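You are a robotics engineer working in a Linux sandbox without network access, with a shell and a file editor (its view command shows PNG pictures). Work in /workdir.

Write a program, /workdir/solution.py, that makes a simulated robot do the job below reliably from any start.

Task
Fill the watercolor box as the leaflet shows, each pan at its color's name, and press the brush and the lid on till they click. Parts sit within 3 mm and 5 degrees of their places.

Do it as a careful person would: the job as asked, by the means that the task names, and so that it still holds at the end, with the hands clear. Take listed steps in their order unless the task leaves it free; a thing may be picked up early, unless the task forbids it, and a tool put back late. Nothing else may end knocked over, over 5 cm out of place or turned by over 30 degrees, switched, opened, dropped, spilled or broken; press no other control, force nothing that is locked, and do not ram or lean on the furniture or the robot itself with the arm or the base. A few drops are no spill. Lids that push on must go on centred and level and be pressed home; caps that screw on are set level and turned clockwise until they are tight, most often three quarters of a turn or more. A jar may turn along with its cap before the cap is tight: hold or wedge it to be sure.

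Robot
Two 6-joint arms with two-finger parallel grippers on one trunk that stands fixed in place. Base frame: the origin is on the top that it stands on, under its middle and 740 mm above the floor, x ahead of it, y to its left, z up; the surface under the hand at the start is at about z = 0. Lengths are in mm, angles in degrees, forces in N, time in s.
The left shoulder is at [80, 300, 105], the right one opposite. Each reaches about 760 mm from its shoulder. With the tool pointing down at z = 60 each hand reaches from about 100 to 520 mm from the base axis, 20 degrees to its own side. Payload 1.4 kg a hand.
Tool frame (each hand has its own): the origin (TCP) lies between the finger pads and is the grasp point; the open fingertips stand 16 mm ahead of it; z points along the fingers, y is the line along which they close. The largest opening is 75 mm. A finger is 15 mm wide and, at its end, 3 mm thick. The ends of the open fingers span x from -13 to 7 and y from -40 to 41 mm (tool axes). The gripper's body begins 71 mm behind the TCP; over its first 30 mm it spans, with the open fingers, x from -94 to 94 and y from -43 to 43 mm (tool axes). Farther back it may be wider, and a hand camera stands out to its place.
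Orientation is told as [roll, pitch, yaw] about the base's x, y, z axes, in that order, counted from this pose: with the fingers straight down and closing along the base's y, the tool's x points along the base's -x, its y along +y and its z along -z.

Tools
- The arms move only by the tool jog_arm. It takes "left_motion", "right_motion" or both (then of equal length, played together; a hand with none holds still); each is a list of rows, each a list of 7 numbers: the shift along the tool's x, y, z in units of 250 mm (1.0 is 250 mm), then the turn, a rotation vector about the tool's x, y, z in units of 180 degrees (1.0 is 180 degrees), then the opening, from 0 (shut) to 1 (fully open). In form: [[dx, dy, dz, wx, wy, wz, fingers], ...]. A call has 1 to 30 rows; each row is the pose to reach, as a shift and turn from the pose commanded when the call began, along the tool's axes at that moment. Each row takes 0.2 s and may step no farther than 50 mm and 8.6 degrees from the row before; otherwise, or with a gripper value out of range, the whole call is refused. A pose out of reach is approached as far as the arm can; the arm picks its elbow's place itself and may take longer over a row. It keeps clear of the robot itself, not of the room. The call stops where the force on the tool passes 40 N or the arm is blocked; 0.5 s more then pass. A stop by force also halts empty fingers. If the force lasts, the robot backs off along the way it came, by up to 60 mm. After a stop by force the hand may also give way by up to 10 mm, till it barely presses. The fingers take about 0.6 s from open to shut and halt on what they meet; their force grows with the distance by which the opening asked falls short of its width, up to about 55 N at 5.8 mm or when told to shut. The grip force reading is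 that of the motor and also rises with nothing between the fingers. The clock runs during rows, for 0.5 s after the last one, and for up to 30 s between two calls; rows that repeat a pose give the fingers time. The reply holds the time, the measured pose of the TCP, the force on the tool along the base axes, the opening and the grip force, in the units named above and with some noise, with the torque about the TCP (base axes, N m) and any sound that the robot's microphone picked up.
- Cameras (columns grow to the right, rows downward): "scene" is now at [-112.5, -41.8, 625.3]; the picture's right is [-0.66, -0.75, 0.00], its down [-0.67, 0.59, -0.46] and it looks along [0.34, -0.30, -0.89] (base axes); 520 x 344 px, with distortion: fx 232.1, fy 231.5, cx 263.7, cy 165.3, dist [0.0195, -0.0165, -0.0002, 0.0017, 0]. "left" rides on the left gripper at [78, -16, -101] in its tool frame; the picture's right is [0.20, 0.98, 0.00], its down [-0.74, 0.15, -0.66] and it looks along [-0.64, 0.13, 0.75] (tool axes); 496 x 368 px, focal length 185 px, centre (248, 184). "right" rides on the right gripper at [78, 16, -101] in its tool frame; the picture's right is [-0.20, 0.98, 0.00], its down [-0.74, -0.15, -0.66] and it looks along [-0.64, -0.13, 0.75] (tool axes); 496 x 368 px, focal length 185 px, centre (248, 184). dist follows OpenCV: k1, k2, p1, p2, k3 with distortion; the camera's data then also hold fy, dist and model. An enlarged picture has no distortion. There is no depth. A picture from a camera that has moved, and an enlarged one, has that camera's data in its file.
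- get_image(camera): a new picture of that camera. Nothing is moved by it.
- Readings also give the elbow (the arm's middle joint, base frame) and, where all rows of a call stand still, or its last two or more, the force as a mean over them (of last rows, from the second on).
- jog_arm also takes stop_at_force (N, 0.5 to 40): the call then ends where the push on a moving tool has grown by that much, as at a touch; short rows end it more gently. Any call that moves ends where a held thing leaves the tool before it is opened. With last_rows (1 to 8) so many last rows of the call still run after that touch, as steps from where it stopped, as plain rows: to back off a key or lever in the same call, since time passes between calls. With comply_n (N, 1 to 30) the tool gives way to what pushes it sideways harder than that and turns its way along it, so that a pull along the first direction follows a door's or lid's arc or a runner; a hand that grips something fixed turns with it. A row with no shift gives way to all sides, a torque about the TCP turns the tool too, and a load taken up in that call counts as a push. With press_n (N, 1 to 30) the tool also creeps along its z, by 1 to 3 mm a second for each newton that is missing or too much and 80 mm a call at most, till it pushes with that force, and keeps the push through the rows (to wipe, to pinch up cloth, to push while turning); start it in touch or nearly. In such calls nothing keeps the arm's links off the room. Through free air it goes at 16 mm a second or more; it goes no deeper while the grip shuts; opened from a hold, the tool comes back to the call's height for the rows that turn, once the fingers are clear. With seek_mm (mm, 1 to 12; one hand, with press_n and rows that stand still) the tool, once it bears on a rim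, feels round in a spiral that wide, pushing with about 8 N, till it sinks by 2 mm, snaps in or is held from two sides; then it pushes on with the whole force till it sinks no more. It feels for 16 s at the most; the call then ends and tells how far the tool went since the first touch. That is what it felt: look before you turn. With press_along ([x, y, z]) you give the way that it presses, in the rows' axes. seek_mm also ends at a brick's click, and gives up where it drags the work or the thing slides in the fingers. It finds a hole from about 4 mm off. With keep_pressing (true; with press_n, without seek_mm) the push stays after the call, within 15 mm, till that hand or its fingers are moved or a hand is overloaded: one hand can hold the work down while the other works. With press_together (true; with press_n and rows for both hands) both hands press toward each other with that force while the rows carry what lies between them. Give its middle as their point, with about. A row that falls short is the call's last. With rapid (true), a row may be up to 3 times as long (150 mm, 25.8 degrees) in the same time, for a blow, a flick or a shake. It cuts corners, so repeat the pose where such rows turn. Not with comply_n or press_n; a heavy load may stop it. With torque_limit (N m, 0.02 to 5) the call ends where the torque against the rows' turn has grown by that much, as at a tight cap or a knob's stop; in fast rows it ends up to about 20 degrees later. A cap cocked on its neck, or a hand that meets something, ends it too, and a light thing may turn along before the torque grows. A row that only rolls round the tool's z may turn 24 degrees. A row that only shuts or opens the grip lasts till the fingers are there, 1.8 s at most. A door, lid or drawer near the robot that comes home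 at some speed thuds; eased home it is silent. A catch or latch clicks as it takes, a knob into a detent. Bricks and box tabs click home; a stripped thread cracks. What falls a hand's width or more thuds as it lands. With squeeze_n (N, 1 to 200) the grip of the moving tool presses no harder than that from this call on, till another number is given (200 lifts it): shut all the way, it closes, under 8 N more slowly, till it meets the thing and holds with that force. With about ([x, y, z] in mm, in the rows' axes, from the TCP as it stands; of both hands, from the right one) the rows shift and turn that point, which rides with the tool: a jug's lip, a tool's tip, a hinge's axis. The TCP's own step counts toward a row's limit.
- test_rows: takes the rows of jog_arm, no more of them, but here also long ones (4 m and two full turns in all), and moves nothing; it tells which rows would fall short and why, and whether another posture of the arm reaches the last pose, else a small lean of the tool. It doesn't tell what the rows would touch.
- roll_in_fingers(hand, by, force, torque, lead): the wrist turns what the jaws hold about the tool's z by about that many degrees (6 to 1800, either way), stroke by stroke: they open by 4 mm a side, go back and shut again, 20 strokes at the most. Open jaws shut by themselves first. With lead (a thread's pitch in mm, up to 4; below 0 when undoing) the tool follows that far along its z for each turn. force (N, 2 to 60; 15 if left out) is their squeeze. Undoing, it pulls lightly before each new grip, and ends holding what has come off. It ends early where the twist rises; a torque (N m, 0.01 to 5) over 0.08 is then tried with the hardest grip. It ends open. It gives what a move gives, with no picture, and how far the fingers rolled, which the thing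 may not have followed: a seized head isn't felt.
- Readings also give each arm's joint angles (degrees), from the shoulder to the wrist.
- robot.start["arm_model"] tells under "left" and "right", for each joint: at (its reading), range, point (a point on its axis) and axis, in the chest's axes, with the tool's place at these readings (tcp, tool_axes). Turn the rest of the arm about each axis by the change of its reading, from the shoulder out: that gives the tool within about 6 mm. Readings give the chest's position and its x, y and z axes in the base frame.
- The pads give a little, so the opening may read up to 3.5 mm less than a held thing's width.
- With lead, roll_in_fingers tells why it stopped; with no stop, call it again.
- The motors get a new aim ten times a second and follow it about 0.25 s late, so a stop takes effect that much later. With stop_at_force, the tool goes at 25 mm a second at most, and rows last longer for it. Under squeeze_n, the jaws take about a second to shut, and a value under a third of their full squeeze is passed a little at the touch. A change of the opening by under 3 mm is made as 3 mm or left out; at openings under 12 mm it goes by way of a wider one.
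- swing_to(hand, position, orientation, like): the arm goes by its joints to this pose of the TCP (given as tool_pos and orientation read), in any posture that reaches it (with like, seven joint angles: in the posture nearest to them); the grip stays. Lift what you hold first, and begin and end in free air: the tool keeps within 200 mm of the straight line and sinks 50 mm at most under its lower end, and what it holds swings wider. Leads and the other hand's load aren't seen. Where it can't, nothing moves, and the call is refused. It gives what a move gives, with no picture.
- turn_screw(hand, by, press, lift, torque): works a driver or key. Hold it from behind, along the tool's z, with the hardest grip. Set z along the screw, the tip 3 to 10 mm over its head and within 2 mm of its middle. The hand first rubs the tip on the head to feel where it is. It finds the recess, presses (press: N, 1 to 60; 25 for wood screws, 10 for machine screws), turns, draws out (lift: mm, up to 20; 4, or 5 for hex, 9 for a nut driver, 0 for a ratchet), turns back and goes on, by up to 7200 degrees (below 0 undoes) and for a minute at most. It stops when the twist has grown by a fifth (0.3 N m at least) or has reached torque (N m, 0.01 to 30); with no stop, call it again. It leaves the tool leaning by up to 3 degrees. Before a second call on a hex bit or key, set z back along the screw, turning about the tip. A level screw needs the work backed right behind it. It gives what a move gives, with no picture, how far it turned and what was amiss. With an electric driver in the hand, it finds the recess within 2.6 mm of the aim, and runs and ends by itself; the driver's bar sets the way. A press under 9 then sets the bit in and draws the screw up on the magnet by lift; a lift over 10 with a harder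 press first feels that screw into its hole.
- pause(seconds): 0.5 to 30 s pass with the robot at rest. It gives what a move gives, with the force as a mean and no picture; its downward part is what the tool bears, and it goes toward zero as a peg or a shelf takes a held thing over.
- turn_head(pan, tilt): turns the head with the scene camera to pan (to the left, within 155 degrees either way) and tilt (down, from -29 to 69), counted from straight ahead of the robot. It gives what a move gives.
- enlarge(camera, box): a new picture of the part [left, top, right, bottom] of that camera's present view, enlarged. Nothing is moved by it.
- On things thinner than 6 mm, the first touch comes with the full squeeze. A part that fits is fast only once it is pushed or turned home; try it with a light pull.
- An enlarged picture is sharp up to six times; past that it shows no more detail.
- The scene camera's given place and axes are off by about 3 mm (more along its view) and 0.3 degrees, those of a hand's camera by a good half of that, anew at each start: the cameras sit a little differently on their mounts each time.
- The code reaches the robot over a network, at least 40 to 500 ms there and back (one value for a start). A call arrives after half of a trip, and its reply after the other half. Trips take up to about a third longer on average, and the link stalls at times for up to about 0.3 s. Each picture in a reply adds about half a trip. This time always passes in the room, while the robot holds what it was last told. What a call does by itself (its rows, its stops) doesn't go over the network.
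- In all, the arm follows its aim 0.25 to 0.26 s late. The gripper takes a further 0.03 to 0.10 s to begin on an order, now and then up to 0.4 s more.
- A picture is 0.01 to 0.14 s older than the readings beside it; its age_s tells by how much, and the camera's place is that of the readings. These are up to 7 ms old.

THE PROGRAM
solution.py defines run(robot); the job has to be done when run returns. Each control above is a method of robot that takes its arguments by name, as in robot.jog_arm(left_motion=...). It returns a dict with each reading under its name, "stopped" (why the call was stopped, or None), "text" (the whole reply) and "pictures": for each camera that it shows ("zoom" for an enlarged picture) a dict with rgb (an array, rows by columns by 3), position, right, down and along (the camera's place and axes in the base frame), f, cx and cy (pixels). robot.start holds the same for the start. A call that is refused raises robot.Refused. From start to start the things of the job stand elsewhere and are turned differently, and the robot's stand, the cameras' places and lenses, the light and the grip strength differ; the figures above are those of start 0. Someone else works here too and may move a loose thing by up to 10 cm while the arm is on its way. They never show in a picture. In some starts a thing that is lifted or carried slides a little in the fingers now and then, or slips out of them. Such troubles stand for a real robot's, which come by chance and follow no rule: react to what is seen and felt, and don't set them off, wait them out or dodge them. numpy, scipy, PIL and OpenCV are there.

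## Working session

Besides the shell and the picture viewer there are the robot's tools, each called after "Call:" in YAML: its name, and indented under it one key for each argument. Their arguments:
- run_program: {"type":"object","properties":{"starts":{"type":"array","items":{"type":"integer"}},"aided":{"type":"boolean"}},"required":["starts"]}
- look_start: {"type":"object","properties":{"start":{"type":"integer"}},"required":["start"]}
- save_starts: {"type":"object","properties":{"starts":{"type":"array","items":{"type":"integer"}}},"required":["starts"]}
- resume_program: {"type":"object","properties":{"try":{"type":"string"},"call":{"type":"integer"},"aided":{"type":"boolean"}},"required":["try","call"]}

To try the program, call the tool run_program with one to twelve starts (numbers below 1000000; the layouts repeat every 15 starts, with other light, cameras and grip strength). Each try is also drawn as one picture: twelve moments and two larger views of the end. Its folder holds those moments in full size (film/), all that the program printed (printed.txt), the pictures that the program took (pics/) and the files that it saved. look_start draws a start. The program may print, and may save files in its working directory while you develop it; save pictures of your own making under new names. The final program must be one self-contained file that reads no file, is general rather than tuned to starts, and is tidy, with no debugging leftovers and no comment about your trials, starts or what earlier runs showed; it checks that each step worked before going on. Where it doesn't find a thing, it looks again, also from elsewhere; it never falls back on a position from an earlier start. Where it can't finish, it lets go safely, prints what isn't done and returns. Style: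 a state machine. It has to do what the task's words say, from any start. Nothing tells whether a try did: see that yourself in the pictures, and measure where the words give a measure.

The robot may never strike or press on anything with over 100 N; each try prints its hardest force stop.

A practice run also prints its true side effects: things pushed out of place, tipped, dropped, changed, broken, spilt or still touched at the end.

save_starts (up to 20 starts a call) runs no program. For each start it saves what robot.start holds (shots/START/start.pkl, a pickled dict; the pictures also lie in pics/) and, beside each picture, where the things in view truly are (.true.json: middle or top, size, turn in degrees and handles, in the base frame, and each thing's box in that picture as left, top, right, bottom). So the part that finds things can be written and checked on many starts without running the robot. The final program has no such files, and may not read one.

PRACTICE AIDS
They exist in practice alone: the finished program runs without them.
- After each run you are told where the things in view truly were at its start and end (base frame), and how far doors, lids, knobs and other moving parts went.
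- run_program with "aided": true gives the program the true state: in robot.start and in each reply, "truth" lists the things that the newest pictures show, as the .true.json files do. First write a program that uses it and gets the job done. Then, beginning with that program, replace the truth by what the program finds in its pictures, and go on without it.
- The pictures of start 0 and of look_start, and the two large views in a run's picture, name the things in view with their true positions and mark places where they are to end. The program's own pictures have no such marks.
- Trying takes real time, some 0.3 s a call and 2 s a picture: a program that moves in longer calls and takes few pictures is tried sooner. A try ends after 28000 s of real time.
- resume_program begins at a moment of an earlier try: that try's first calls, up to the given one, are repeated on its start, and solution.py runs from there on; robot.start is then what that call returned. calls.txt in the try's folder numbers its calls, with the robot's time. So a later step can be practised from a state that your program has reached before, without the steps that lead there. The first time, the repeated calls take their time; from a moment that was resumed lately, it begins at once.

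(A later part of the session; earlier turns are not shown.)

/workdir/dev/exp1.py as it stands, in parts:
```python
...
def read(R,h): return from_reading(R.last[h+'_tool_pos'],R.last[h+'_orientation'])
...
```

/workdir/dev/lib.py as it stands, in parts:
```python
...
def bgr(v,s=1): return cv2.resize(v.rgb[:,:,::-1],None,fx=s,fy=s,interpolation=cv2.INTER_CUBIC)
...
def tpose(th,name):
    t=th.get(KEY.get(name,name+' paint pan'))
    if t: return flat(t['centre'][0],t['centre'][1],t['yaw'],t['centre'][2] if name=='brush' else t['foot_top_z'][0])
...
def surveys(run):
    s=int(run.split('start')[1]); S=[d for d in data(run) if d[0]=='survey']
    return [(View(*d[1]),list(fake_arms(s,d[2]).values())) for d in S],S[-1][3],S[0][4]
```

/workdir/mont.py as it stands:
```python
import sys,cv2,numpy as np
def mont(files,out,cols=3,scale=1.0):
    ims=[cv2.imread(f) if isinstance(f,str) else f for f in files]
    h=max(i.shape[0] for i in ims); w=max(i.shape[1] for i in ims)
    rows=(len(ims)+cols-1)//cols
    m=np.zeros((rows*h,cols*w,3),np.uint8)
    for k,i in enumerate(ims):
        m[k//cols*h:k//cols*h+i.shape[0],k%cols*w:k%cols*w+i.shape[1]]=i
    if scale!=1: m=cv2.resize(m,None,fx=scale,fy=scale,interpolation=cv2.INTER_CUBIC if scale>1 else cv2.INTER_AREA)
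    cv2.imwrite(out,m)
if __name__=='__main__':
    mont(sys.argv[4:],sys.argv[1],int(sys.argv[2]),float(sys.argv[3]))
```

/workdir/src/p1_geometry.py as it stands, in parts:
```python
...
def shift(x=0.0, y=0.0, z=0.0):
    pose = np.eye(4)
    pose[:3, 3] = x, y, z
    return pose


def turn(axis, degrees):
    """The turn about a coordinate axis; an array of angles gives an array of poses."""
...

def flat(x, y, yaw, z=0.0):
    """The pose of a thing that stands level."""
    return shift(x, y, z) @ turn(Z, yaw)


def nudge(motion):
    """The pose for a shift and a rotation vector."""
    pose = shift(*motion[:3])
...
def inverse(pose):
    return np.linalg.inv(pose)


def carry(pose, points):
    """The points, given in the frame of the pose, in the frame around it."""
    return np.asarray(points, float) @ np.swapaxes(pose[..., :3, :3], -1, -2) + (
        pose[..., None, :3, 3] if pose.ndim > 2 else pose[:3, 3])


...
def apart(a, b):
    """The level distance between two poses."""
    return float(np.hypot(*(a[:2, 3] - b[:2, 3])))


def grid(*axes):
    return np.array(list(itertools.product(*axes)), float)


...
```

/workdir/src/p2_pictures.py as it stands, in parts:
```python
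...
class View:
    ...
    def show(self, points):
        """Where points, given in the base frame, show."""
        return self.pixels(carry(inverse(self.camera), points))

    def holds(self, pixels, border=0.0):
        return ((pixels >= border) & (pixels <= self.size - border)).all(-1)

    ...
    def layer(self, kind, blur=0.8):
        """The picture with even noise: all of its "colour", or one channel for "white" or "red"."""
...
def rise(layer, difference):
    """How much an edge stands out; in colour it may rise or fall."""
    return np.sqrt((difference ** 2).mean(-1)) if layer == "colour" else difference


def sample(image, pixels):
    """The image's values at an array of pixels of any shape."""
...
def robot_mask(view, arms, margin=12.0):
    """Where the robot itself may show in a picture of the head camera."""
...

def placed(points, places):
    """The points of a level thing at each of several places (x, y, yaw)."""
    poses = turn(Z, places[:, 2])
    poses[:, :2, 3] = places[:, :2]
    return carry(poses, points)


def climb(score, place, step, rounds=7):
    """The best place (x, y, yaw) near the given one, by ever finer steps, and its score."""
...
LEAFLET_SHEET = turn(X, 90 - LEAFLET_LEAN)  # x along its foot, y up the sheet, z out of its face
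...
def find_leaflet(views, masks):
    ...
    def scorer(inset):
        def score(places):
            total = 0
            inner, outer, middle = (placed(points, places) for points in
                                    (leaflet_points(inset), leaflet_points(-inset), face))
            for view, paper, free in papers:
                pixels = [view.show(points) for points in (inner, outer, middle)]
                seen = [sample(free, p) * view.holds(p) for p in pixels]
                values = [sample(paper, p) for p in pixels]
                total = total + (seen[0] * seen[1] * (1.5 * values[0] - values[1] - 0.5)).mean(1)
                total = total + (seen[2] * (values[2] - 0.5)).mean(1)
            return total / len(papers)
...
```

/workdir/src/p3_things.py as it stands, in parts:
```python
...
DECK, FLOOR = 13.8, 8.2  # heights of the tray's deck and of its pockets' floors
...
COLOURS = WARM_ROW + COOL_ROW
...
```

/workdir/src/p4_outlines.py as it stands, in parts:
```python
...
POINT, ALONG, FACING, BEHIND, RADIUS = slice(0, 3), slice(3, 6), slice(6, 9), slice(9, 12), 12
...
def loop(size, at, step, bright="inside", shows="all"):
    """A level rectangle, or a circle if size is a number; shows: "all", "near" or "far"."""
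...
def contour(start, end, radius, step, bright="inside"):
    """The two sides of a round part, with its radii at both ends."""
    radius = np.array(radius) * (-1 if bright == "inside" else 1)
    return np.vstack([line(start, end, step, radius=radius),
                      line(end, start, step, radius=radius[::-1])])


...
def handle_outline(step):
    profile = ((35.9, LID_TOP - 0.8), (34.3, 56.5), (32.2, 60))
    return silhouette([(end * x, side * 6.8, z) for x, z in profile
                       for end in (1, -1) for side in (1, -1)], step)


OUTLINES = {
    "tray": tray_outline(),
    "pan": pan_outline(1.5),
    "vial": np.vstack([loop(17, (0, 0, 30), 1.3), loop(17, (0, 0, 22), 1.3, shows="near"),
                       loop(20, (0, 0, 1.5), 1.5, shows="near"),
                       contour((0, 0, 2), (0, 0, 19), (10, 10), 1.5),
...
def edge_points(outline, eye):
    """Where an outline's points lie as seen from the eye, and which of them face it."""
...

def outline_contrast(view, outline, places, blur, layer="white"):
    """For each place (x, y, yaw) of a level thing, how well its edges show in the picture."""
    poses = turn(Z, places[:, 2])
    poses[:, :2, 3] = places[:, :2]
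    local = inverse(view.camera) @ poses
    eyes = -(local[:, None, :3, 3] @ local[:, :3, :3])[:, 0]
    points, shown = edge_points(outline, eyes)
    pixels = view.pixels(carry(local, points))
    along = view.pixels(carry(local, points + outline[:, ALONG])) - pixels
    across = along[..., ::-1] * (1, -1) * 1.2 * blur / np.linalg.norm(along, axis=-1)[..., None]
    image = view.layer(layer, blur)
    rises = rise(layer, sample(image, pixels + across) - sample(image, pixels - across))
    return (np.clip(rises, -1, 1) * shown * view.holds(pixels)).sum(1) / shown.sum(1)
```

View /workdir/pics/m.png

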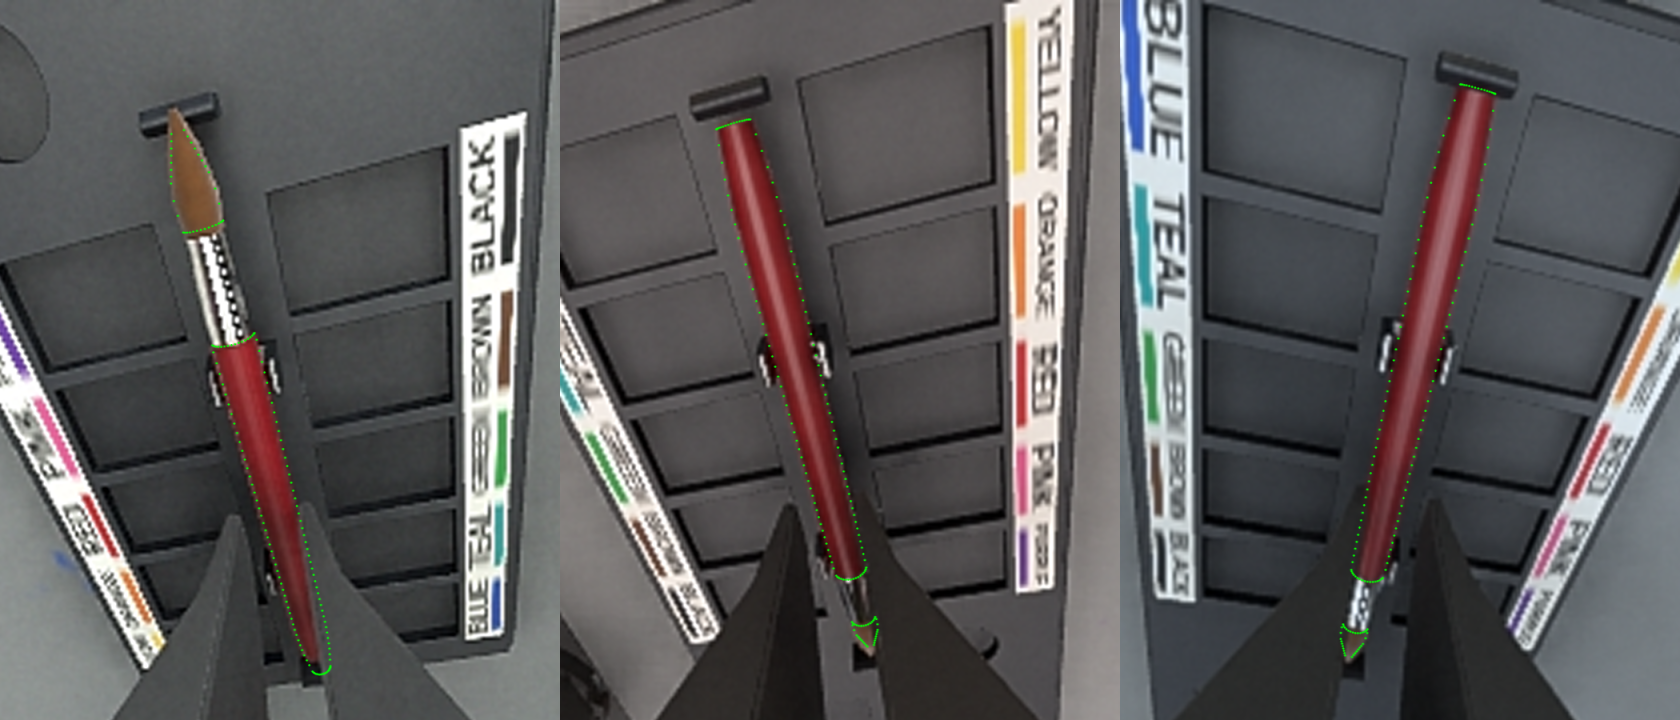

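```bash
cd /workdir/dev; python3 - <<'EOF'
f='/workdir/src/p4_outlines.py'; s=open(f).read()
old=s[s.index('def outline_contrast'):]
new='''def outline_contrast(view, outline, poses, blur, layer="white"):
    """For each of these poses of a thing, how well its edges show in the picture."""
    contrasts, image = [], view.layer(layer, blur)
    for part in np.array_split(poses, 1 + len(poses) * len(outline) // 100000):
        local = inverse(view.camera) @ part
        eyes = -(local[:, None, :3, 3] @ local[:, :3, :3])[:, 0]
        points, shown = edge_points(outline, eyes)
        pixels = view.pixels(carry(local, points))
        along = view.pixels(carry(local, points + outline[:, ALONG])) - pixels
        across = along[..., ::-1] * (1, -1) / (np.linalg.norm(along, axis=-1)[..., None] + 1e-9)
        rises = rise(layer, sample(image, pixels + 1.2 * blur * across)
                     - sample(image, pixels - 1.2 * blur * across))
        rises = np.tanh(rises) * shown * view.holds(pixels)
        contrasts.append(rises.sum(1) / shown.sum(1))
    return np.concatenate(contrasts)
'''
s=s.replace(old,new); open(f,'w').write(s)
f='/workdir/src/p1_geometry.py'; s=open(f).read()
s=s.replace('''def flat(x, y, yaw, z=0.0):
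    """The pose of a thing that stands level."""
    return shift(x, y, z) @ turn(Z, yaw)
''','''def flat(x, y, yaw, z=0.0):
    """The pose of a thing that stands level; arrays give an array of poses."""
    x, y, yaw, z = np.broadcast_arrays(x, y, yaw, z)
    pose = turn(Z, yaw)
    pose[..., :3, 3] = np.stack([x, y, z], -1)
    return pose
'''); open(f,'w').write(s)
f='/workdir/src/p2_pictures.py'; s=open(f).read()
s=s.replace('''def placed(points, places):
    """The points of a level thing at each of several places (x, y, yaw)."""
    poses = turn(Z, places[:, 2])
    poses[:, :2, 3] = places[:, :2]
    return carry(poses, points)


''','').replace('''(placed(points, places) for points in
''','''(carry(flat(*places.T), points) for points in
''')
open(f,'w').write(s)
EOF
cat > /workdir/src/p4b_finding.py <<'EOF'
# ---------------------------------------------------------------------------------------------
# Finding things on the table
# ---------------------------------------------------------------------------------------------

@dataclass
class Search:
    """How to search for a kind of thing."""
    sketch: np.ndarray  # a few edges that show even in a blurred picture
    layer: str
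    spot: tuple  # a point of it that stands out from the table
    step: float
    yaws: np.ndarray
    count: int = 6  # how many of the likeliest places to look into


SEARCHES = {
    "tray": Search(np.vstack([loop((262, 142), (0, 0, 6), 22, "outside")] + [
        loop((145, 12), (-44, y, DECK), 18) for y in (58, -58)]),
        "white", (30, 0, DECK), 9, np.arange(0, 360, 6)),
    "pan": Search(loop((22.5, 34.5), (0, 0, 14), 6), "colour", (0, 0, 14), 3.5,
                  np.arange(0, 180, 15), 40),
    "vial": Search(OUTLINES["vial"][::3], "colour", (0, 0, 22), 3, (0,), 25),
    "cup": Search(OUTLINES["cup"][::3], "colour", (0, 0, 24), 2.5, (0,), 25),
    "dish": Search(loop((44, 44), (0, 0, 18), 7), "white", (0, 0, 18), 4, np.arange(0, 90, 10), 10),
    "brush": Search(contour((-70, 0, 0), (36, 0, 0), (5, 5), 9), "red", (-17, 0, 0), 4,
                    np.arange(0, 180, 6), 12),
    "lid": Search(handle_outline(9), "white", (0, 0, 50), 5, np.arange(0, 180, 12), 10),
}


def standing_out(view, free):
    """Where a picture differs from the bare table around it."""
    roots = view.layer("colour", 0.8)
    small = cv2.resize(view.rgb, None, fx=0.25, fy=0.25, interpolation=cv2.INTER_AREA)
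    around = np.sqrt(cv2.resize(cv2.medianBlur(small, 21), tuple(view.size)) + np.float32(5))
    return cv2.GaussianBlur(np.minimum(abs(roots - around).max(2), 1.5), (0, 0), 4) * free


def likely_poses(view, salient, kind, z):
    """The level poses at height z at which the picture looks most like such a thing."""
    search = SEARCHES[kind]
    spots = grid(np.arange(-80, 930, search.step), np.arange(-950, 950, search.step),
                 (z + search.spot[2],))
    pixels = view.show(spots)
    spots = spots[view.holds(pixels) & (sample(salient, pixels) > 0.3)]
    blur = np.clip(0.5 * search.step * view.focal / 650, 1, 5).round(1)
    poses = flat(spots[:, :1], spots[:, 1:2], np.array(search.yaws), z)
    poses = poses.reshape(-1, 4, 4) @ shift(-search.spot[0], -search.spot[1])
    contrasts, best = outline_contrast(view, search.sketch, poses, blur, search.layer), []
    while len(best) < search.count and contrasts.max(initial=0) > 0:
        best.append(poses[contrasts.argmax()])
        contrasts[np.hypot(*(poses - best[-1])[:, :2, 3].T) < 5 * search.step] = 0
    return best
EOF
cat > t.py <<'EOF'
from lib import *
def freemask(v,arms,L):
    m=robot_mask(v,arms)
    pts=np.vstack([carry(L@LEAFLET_SHEET,grid((-210,210),(0,297),(0,))),carry(L,grid((-210,210),(0,190),(0,)))])
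    cv2.fillConvexPoly(m,cv2.convexHull(v.show(pts).astype(np.int32)),1)
    return 1-m
if __name__=='__main__':
  for s in (15,16,18,20,23):
    V,th,L=surveys(f'014_start{s}'); v,arms=V[1]; t0=time.time()
    sal=standing_out(v,freemask(v,arms,L)); out=[]
    if s==15: cv2.imwrite('/workdir/pics/m.png',np.where((sal>0.3)[...,None],bgr(v),bgr(v)//3))
    for kind in SEARCHES:
        t0=time.time(); P=likely_poses(v,sal,kind,17 if kind=='brush' else 0)
        for n in (COLOURS if kind=='pan' else (kind,)):
            d=[apart(p,tpose(th,n)) for p in P]; out.append(f'{n[:4]}:{np.argmin(d)}/{min(d):.0f}')
        out.append(f'({time.time()-t0:.1f}s)')
    print(s,*out)
EOF
python3 t.py
```

```text
15 tray:0/4 (7.5s) yell:0/3 oran:1/4 red:2/5 pink:3/4 purp:6/4 blue:4/8 teal:5/6 gree:10/4 brow:11/7 blac:7/8 (4.3s) vial:0/3 (1.5s) cup:2/9 (2.2s) dish:0/7 (2.0s) brus:3/3 (8.3s) lid:0/14 (8.5s)
16 tray:0/12 (4.6s) yell:0/2 oran:2/5 red:22/3 pink:3/4 purp:6/5 blue:4/6 teal:9/4 gree:11/7 brow:31/8 blac:4/77 (2.5s) vial:0/10 (0.9s) cup:0/9 (1.3s) dish:0/4 (1.3s) brus:0/8 (5.0s) lid:0/18 (5.4s)
18 tray:0/4 (5.0s) yell:0/4 oran:1/3 red:4/7 pink:2/4 purp:18/6 blue:5/8 teal:3/8 gree:6/4 brow:11/5 blac:15/7 (3.0s) vial:7/2 (1.1s) cup:23/9 (1.5s) dish:0/8 (1.5s) brus:3/2 (6.0s) lid:5/381 (6.2s)Traceback (most recent call last):
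  File "/workdir/dev/t.py", line 15, in <module>
    d=[apart(p,tpose(th,n)) for p in P]; out.append(f'{n[:4]}:{np.argmin(d)}/{min(d):.0f}')
       ~~~~~^^^^^^^^^^^^^^^
  File "/workdir/src/p1_geometry.py", line 94, in apart
    return float(np.hypot(*(a[:2, 3] - b[:2, 3])))
                                       ~^^^^^^^
TypeError: 'NoneType' object is not subscriptable
```

View /workdir/pics/m.png

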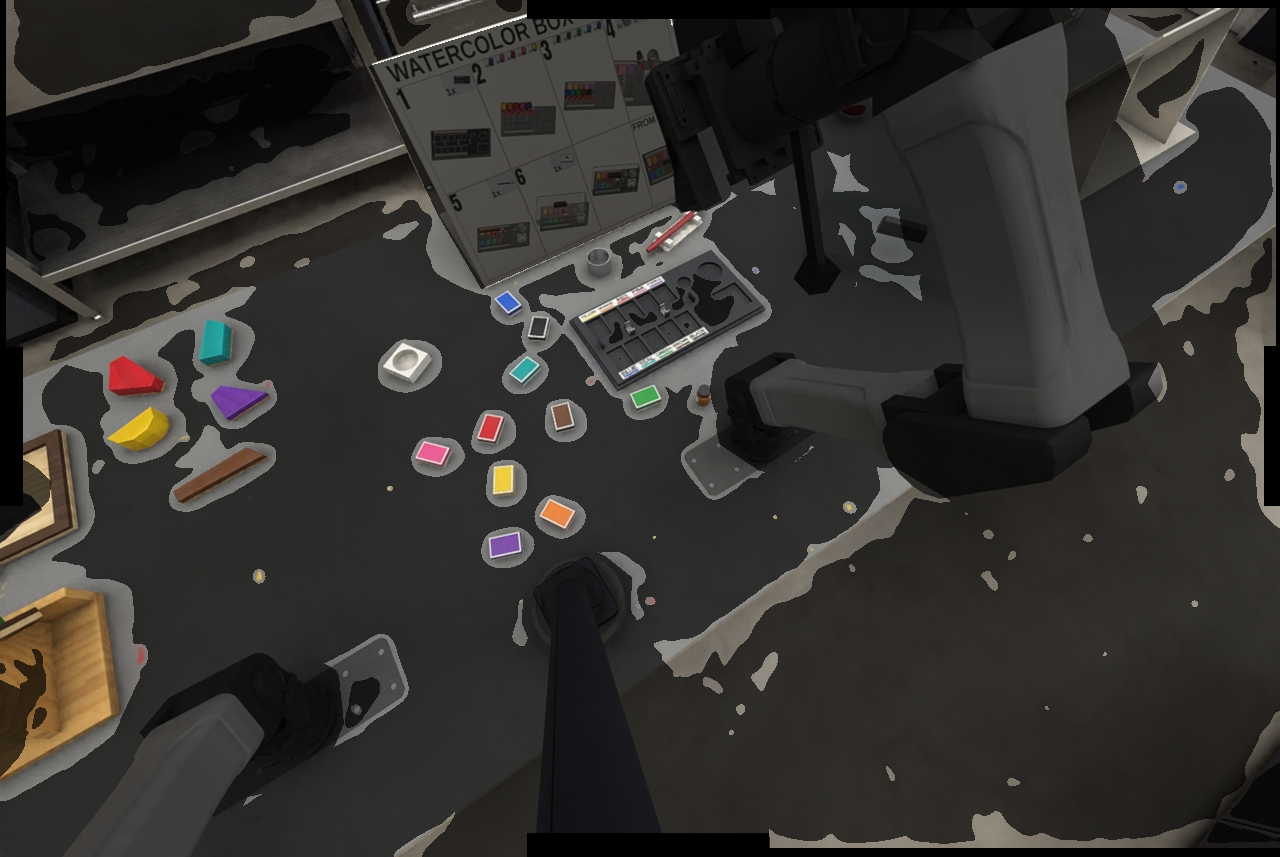

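```bash
cd /workdir; wc -l src/*.py dev/*.py; cat src/p1_geometry.py src/p2_pictures.py
```

```text
   195 src/p1_geometry.py
   174 src/p2_pictures.py
   114 src/p3_things.py
   255 src/p4_outlines.py
    53 src/p4b_finding.py
   167 src/p5_arm.py
   131 src/p6_planner.py
   106 dev/ba0.py
    28 dev/ba1.py
    31 dev/ba2.py
    17 dev/collect.py
    30 dev/err1.py
    21 dev/err2.py
    24 dev/err3.py
    46 dev/exp1.py
    36 dev/feas.py
    41 dev/kin.py
   118 dev/lib.py
    21 dev/map.py
     4 dev/mk.py
    17 dev/t.py
    13 dev/t2.py
    24 dev/util.py
   128 dev/x0.py
    15 dev/x1.py
   106 dev/x2.py
    62 dev/x3.py
    49 dev/x4.py
    53 dev/x5.py
  2079 total
"""Fill the watercolor box as its leaflet shows, and close it.

The head camera finds the things. The hand cameras then measure each part and the tray from
close by; these looks also calibrate the arms, whose readings are some degrees off. A state
machine takes one part after the other through find, plan, pick, place and check.

Lengths are in mm and angles in degrees. A pose is a 4 x 4 matrix. The frame of a thing has its
origin under its middle, on the surface that it stands on, and z upward.
"""
import functools
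import itertools
from dataclasses import dataclass, field

import cv2
import numpy as np
from scipy.optimize import least_squares
from scipy.spatial import ConvexHull
from scipy.spatial.distance import cdist
from scipy.spatial.transform import Rotation

# ---------------------------------------------------------------------------------------------
# Poses
# ---------------------------------------------------------------------------------------------

X, Y, Z = 0, 1, 2
DOWN = np.diag([-1.0, 1.0, -1.0, 1.0])  # the tool with its fingers straight down


def shift(x=0.0, y=0.0, z=0.0):
    pose = np.eye(4)
    pose[:3, 3] = x, y, z
    return pose


def turn(axis, degrees):
    """The turn about a coordinate axis; an array of angles gives an array of poses."""
    angle = np.radians(degrees)
    pose = np.zeros(np.shape(angle) + (4, 4))
    i, j = (axis + 1) % 3, (axis + 2) % 3
    pose[..., axis, axis] = pose[..., 3, 3] = 1
    pose[..., i, i] = pose[..., j, j] = np.cos(angle)
    pose[..., j, i] = np.sin(angle)
    pose[..., i, j] = -np.sin(angle)
    return pose


def flat(x, y, yaw, z=0.0):
    """The pose of a thing that stands level; arrays give an array of poses."""
    x, y, yaw, z = np.broadcast_arrays(x, y, yaw, z)
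    pose = turn(Z, yaw)
    pose[..., :3, 3] = np.stack([x, y, z], -1)
    return pose


def nudge(motion):
    """The pose for a shift and a rotation vector."""
    pose = shift(*motion[:3])
    pose[:3, :3] = Rotation.from_rotvec(motion[3:], degrees=True).as_matrix()
    return pose


def motion_of(pose):
    return np.r_[pose[:3, 3], Rotation.from_matrix(pose[:3, :3]).as_rotvec(degrees=True)]


def inverse(pose):
    return np.linalg.inv(pose)


def carry(pose, points):
    """The points, given in the frame of the pose, in the frame around it."""
    return np.asarray(points, float) @ np.swapaxes(pose[..., :3, :3], -1, -2) + (
        pose[..., None, :3, 3] if pose.ndim > 2 else pose[:3, 3])


def yaw_of(pose):
    return float(np.degrees(np.arctan2(pose[1, 0], pose[0, 0])))


def tilt_of(pose):
    return float(np.degrees(np.arccos(np.clip(pose[2, 2], -1, 1))))


def levelled(pose, z=0.0):
    return flat(pose[0, 3], pose[1, 3], yaw_of(pose), z)


def wrap(degrees, period=360.0):
    return (degrees + period / 2) % period - period / 2


def apart(a, b):
    """The level distance between two poses."""
    return float(np.hypot(*(a[:2, 3] - b[:2, 3])))


def grid(*axes):
    return np.array(list(itertools.product(*axes)), float)


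# ---------------------------------------------------------------------------------------------
# The robot's build
# ---------------------------------------------------------------------------------------------

SIDE = {"left": 1, "right": -1}
JOINT_AXES = (Z, Y, Y, Y, X, Z)
LINKS = ((20, 0, 0), (0, 0, 264), (-60, 0, 245), (0, 0, 74), (0, 0, 0), (44, 0, 166.5))
JOINT_LOW = np.array([-148.0, -88.0, 22.0, -88.0, -88.0, -118.0])
JOINT_HIGH = np.array([148.0, 118.0, 175.0, 88.0, 88.0, 118.0])
OPENING = 75.0
FINGER_REACH = 16.0  # how far the fingertips stand ahead of the TCP

# Balls (x, y, z, radius) that cover each link, in the frame of the joint before it.
LINK_BALLS = (
    [(0, 0, -60, 50), (20, 0, 0, 52)],
    [(0, 0, z, 40) for z in (50, 95, 140, 185, 225)] + [(0, 0, 264, 50)],
    [(-45, 0, 8, 48)] + [(-60, 0, z, 38) for z in (60, 100, 140, 180, 215)],
    [(0, 0, 0, 44), (0, 0, 38, 42), (-48, 0, 74, 42), (18, 0, 74, 34)],
    [(0, 0, 25, 33), (0, 0, 58, 33)],
)
POLE_BALLS = np.array([(0, 0, 10, 52)] + [(-0.3 * z, 0, z, 30) for z in range(50, 500, 30)])


def arm_base(hand):
    return shift(60, 300 * SIDE[hand], 105)


def joint_frames(hand, joints):
    """The frames of the six joints and of the tool; also for an array of postures."""
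    joints = np.asarray(joints, float)
    frames, pose = [], arm_base(hand)
    for i, (axis, link) in enumerate(zip(JOINT_AXES, LINKS)):
        frames.append(pose @ turn(axis, joints[..., i]))
        pose = frames[-1] @ shift(*link)
    return frames + [pose]


def tool_pose(hand, joints):
    return joint_frames(hand, joints)[-1]


def joints_for(hand, pose):
    """The elbow-up posture for a tool pose (or an array of them); NaN where it is too far."""
    wrist = pose[..., :3, 3] - 44 * pose[..., :3, 0] - 166.5 * pose[..., :3, 2]
    wrist = wrist - arm_base(hand)[:3, 3]
    swing = np.arctan2(wrist[..., 1], wrist[..., 0])
    axes = turn(Z, -np.degrees(swing)) @ pose
    pitch = np.arctan2(axes[..., 0, 2], axes[..., 2, 2]) % (2 * np.pi)
    out = np.hypot(wrist[..., 0], wrist[..., 1]) - 20 - 74 * np.sin(pitch)
    up = wrist[..., 2] - 74 * np.cos(pitch)
    upper, fore = 264.0, np.hypot(60, 245)
    cosine = (out ** 2 + up ** 2 - upper ** 2 - fore ** 2) / (2 * upper * fore)
    bend = np.arccos(np.where(abs(cosine) <= 1, cosine, np.nan))
    shoulder = np.arctan2(out, up) - np.arctan2(fore * np.sin(bend), upper + fore * cosine)
    elbow = bend + np.arctan2(60, 245)
    return np.degrees(np.stack([
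        swing, shoulder, elbow, pitch - shoulder - elbow,
        -np.arcsin(np.clip(axes[..., 1, 2], -1, 1)),
        np.arctan2(axes[..., 1, 0], axes[..., 1, 1])], -1))


def joint_room(joints):
    """How far the posture keeps from the nearest joint limit; below zero if out of reach."""
    room = np.minimum(joints - JOINT_LOW, JOINT_HIGH - joints).min(-1)
    return np.nan_to_num(room, nan=-100.0)


@functools.lru_cache(maxsize=64)
def hand_balls(hand, width):
    """Balls that cover the gripper, its fingers and its camera, in the tool's frame."""
    balls = [(x, y, -74, 19) for x in (-76, -43, -10) for y in (-26, 0, 26)]
    balls += [(92, -17 * SIDE[hand], -110, 20), (60, -14 * SIDE[hand], -112, 10),
              (25, -8 * SIDE[hand], -115, 10)]
    # At each height over the fingertip: its thickness, and how far back it spans.
    for height, thick, back in ((0, 3, -5.5), (3, 3.5, -8), (6, 4, -10), (10, 4.6, -13),
                                (14, 5.2, -16), (19, 6, -20), (25, 7, -25), (33, 9.5, -32),
                                (43, 13, -41), (55, 17, -56), (70, 24, -92)):
        radius = thick / 2
        count = 1 + int(np.ceil((12 - back - thick) / (thick + 2)))
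        front = 5.5 + min(height, 6) * 0.2 + height * 0.04
        for x in np.linspace(back + radius, front - radius, count):
            for side in (1, -1):
                balls.append((x, side * (width / 2 + radius),
                              FINGER_REACH - max(height, radius), radius))
    return np.array(balls, float)


def body_balls(frames, tool_balls):
    """The middles and radii of all balls of an arm, from the frames of its joints and tool."""
    groups = [np.array(balls, float) for balls in LINK_BALLS] + [tool_balls]
    middles = [carry(frame, balls[:, :3])
               for frame, balls in zip(frames[:5] + frames[6:], groups)]
    return np.concatenate(middles, -2), np.concatenate([balls[:, 3] for balls in groups])


# ---------------------------------------------------------------------------------------------
# Pictures
# ---------------------------------------------------------------------------------------------

class View:
    """A picture without distortion, with its lens and the pose that was read for its camera."""

    def __init__(self, rgb, lens, camera):
        self.rgb = rgb
        self.focal, self.middle = lens[0], np.array(lens[1:], float)
        self.camera = camera
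        self.size = np.array(rgb.shape[1::-1])
        self.layers = {}

    @classmethod
    def of(cls, picture):
        axes = np.array([picture["right"], picture["down"], picture["along"]], float).T
        camera = shift(*picture["position"])
        camera[:3, :3] = Rotation.from_matrix(axes).as_matrix()
        rgb, lens = np.ascontiguousarray(picture["rgb"]), [picture[k] for k in ("f", "cx", "cy")]
        if picture.get("dist") is not None:
            ideal = np.array([[lens[0], 0, lens[1] - 0.5], [0, lens[0], lens[2] - 0.5], [0, 0, 1]])
            real = ideal.copy()
            real[1, 1] = picture.get("fy", lens[0])
            rgb = cv2.undistort(rgb, real, np.array(picture["dist"], float), None, ideal)
        return cls(rgb, lens, camera)

    @classmethod
    def joined(cls, views):
        """One picture from overlapping enlargements of the same view."""
        focal = views[0].focal
        low = np.min([-v.middle * focal / v.focal for v in views], 0)
        high = np.max([(v.size - v.middle) * focal / v.focal for v in views], 0)
        size = tuple(int(n) for n in high - low)
        total, weights = np.zeros(size[::-1] + (3,), np.float32), np.zeros(size[::-1], np.float32)
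        for view in views:
            scale = focal / view.focal
            offset = (0.5 - view.middle) * scale - low - 0.5
            warp = np.array([[scale, 0, offset[0]], [0, scale, offset[1]]])
            ramps = [np.minimum(np.arange(n), np.arange(n)[::-1]) + 0.01 for n in view.size]
            weight = cv2.warpAffine(np.outer(ramps[1], ramps[0]).astype(np.float32), warp, size)
            total += weight[..., None] * cv2.warpAffine(
                view.rgb, warp, size, flags=cv2.INTER_CUBIC, borderMode=cv2.BORDER_REPLICATE)
            weights += weight
        rgb = total / np.maximum(weights, 1e-9)[..., None]
        return cls(np.clip(rgb + 0.5, 0, 255).astype(np.uint8), (focal, *-low), views[0].camera)

    def pixels(self, points):
        """Where points, given in the camera's frame, show."""
        return self.middle + self.focal * points[..., :2] / np.maximum(points[..., 2:], 1.0)

    def show(self, points):
        """Where points, given in the base frame, show."""
        return self.pixels(carry(inverse(self.camera), points))

    def holds(self, pixels, border=0.0):
        return ((pixels >= border) & (pixels <= self.size - border)).all(-1)

    def on_level(self, pixels, z):
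        """The points at height z that show at these pixels."""
        rays = (np.asarray(pixels, float) - self.middle) / self.focal
        rays = np.concatenate([rays, np.ones(rays.shape[:-1] + (1,))], -1) @ self.camera[:3, :3].T
        eye = self.camera[:3, 3]
        return eye + rays * (z - eye[2]) / np.minimum(rays[..., 2:], -1e-3)

    def layer(self, kind, blur=0.8):
        """The picture with even noise: all of its "colour", or one channel for "white" or "red"."""
        if (kind, blur) not in self.layers:
            roots = np.sqrt(self.rgb.astype(np.float32) + 5)
            red, green, blue = cv2.split(roots)
            image = {"colour": roots, "red": red - green,
                     "white": np.minimum(np.minimum(red, green), blue)}[kind]
            self.layers[kind, blur] = cv2.GaussianBlur(image, (0, 0), blur)
        return self.layers[kind, blur]


def rise(layer, difference):
    """How much an edge stands out; in colour it may rise or fall."""
    return np.sqrt((difference ** 2).mean(-1)) if layer == "colour" else difference


def sample(image, pixels):
    """The image's values at an array of pixels of any shape."""
    where = (np.clip(pixels, -1e4, 1e4).reshape(-1, 2) - 0.5).astype(np.float32)
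    count = len(where)
    where = np.pad(where, ((0, -count % 512 or 512), (0, 0))).reshape(-1, 512, 2)
    values = cv2.remap(image, where, None, cv2.INTER_LINEAR, borderMode=cv2.BORDER_REPLICATE)
    return values.reshape((-1,) + image.shape[2:])[:count].reshape(
        pixels.shape[:-1] + image.shape[2:])


def robot_mask(view, arms, margin=12.0):
    """Where the robot itself may show in a picture of the head camera."""
    mask = np.zeros(view.rgb.shape[:2], np.uint8)
    groups = [arm.balls() for arm in arms] + [(POLE_BALLS[:, :3], POLE_BALLS[:, 3])]
    rays = np.random.default_rng(0).normal(size=(60, 3))
    rays /= np.linalg.norm(rays, axis=1, keepdims=True)
    for middles, radii in groups:
        for middle, radius in zip(carry(inverse(view.camera), middles), radii):
            skin = middle + rays * (radius + margin)
            skin = skin[skin[:, 2] > 30]
            if len(skin) > 2:
                cv2.fillConvexPoly(mask, cv2.convexHull(view.pixels(skin).astype(np.int32)), 1)
    return mask


def climb(score, place, step, rounds=7):
    """The best place (x, y, yaw) near the given one, by ever finer steps, and its score."""
    moves = grid(*[(-1, -0.5, 0, 0.5, 1)] * 3) * step
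    for i in range(rounds):
        places = place + moves * 0.55 ** i
        scores = score(places)
        place = places[scores.argmax()]
    return place, float(scores.max())


# ---------------------------------------------------------------------------------------------
# The leaflet's stand, the one tall thing that the arms have to get round
# ---------------------------------------------------------------------------------------------

LEAFLET_WIDTH, LEAFLET_HEIGHT, LEAFLET_LEAN = 420.0, 297.0, 30.0
LEAFLET_SHEET = turn(X, 90 - LEAFLET_LEAN)  # x along its foot, y up the sheet, z out of its face


def leaflet_points(inset):
    """Points along the sheet's four edges, moved inward by inset."""
    steps = np.linspace(0.03, 0.97, 16)
    xs, ys = (steps - 0.5) * LEAFLET_WIDTH, steps * LEAFLET_HEIGHT
    side = LEAFLET_WIDTH / 2 - inset
    return carry(LEAFLET_SHEET, np.vstack([
        grid(xs, (inset, LEAFLET_HEIGHT - inset), (0,)), grid((-side, side), ys, (0,))]))


def find_leaflet(views, masks):
    """The pose of the sheet's foot: where its outline parts bright paper from darker things."""
    face = carry(LEAFLET_SHEET, grid(np.linspace(-190, 190, 9), np.linspace(20, 277, 7), (0,)))
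    papers = []
    for view, mask in zip(views, masks):
        rgb = cv2.GaussianBlur(view.rgb.astype(np.float32), (0, 0), 0.7)
        table = table_colour(view, mask)
        paper = np.clip(((rgb / table).min(2) - 1.05) / 0.2, 0, 1).astype(np.float32)
        papers.append((view, paper, 1 - mask.astype(np.float32)))

    def scorer(inset):
        def score(places):
            total = 0
            inner, outer, middle = (carry(flat(*places.T), points) for points in
                                    (leaflet_points(inset), leaflet_points(-inset), face))
            for view, paper, free in papers:
                pixels = [view.show(points) for points in (inner, outer, middle)]
                seen = [sample(free, p) * view.holds(p) for p in pixels]
                values = [sample(paper, p) for p in pixels]
                total = total + (seen[0] * seen[1] * (1.5 * values[0] - values[1] - 0.5)).mean(1)
                total = total + (seen[2] * (values[2] - 0.5)).mean(1)
            return total / len(papers)
        return score

    places = grid(np.arange(200, 901, 25), np.arange(-700, 701, 25), np.arange(-180, 180, 8))
    facing = np.radians(places[:, 2] - 90)
    places = places[places[:, 0] * np.cos(facing) + places[:, 1] * np.sin(facing) < 60]
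    scores = np.concatenate([scorer(18)(part) for part in np.array_split(places, 30)])
    best = [climb(scorer(6), climb(scorer(14), place, (16, 16, 5), 3)[0], (8, 8, 2), 4)
            for place in places[np.argsort(-scores)[:12]]]
    place, score = max(best, key=lambda found: found[1])
    return flat(*place), score


def table_colour(view, mask):
    """The colour of the bare top in front of the robot."""
    pixels = view.show(grid(np.arange(60, 560, 20), np.arange(-240, 241, 20), (0,)))
    pixels = pixels[view.holds(pixels) & (sample(mask, pixels) == 0)]
    return np.median(sample(view.rgb, pixels), 0).astype(np.float32)
```

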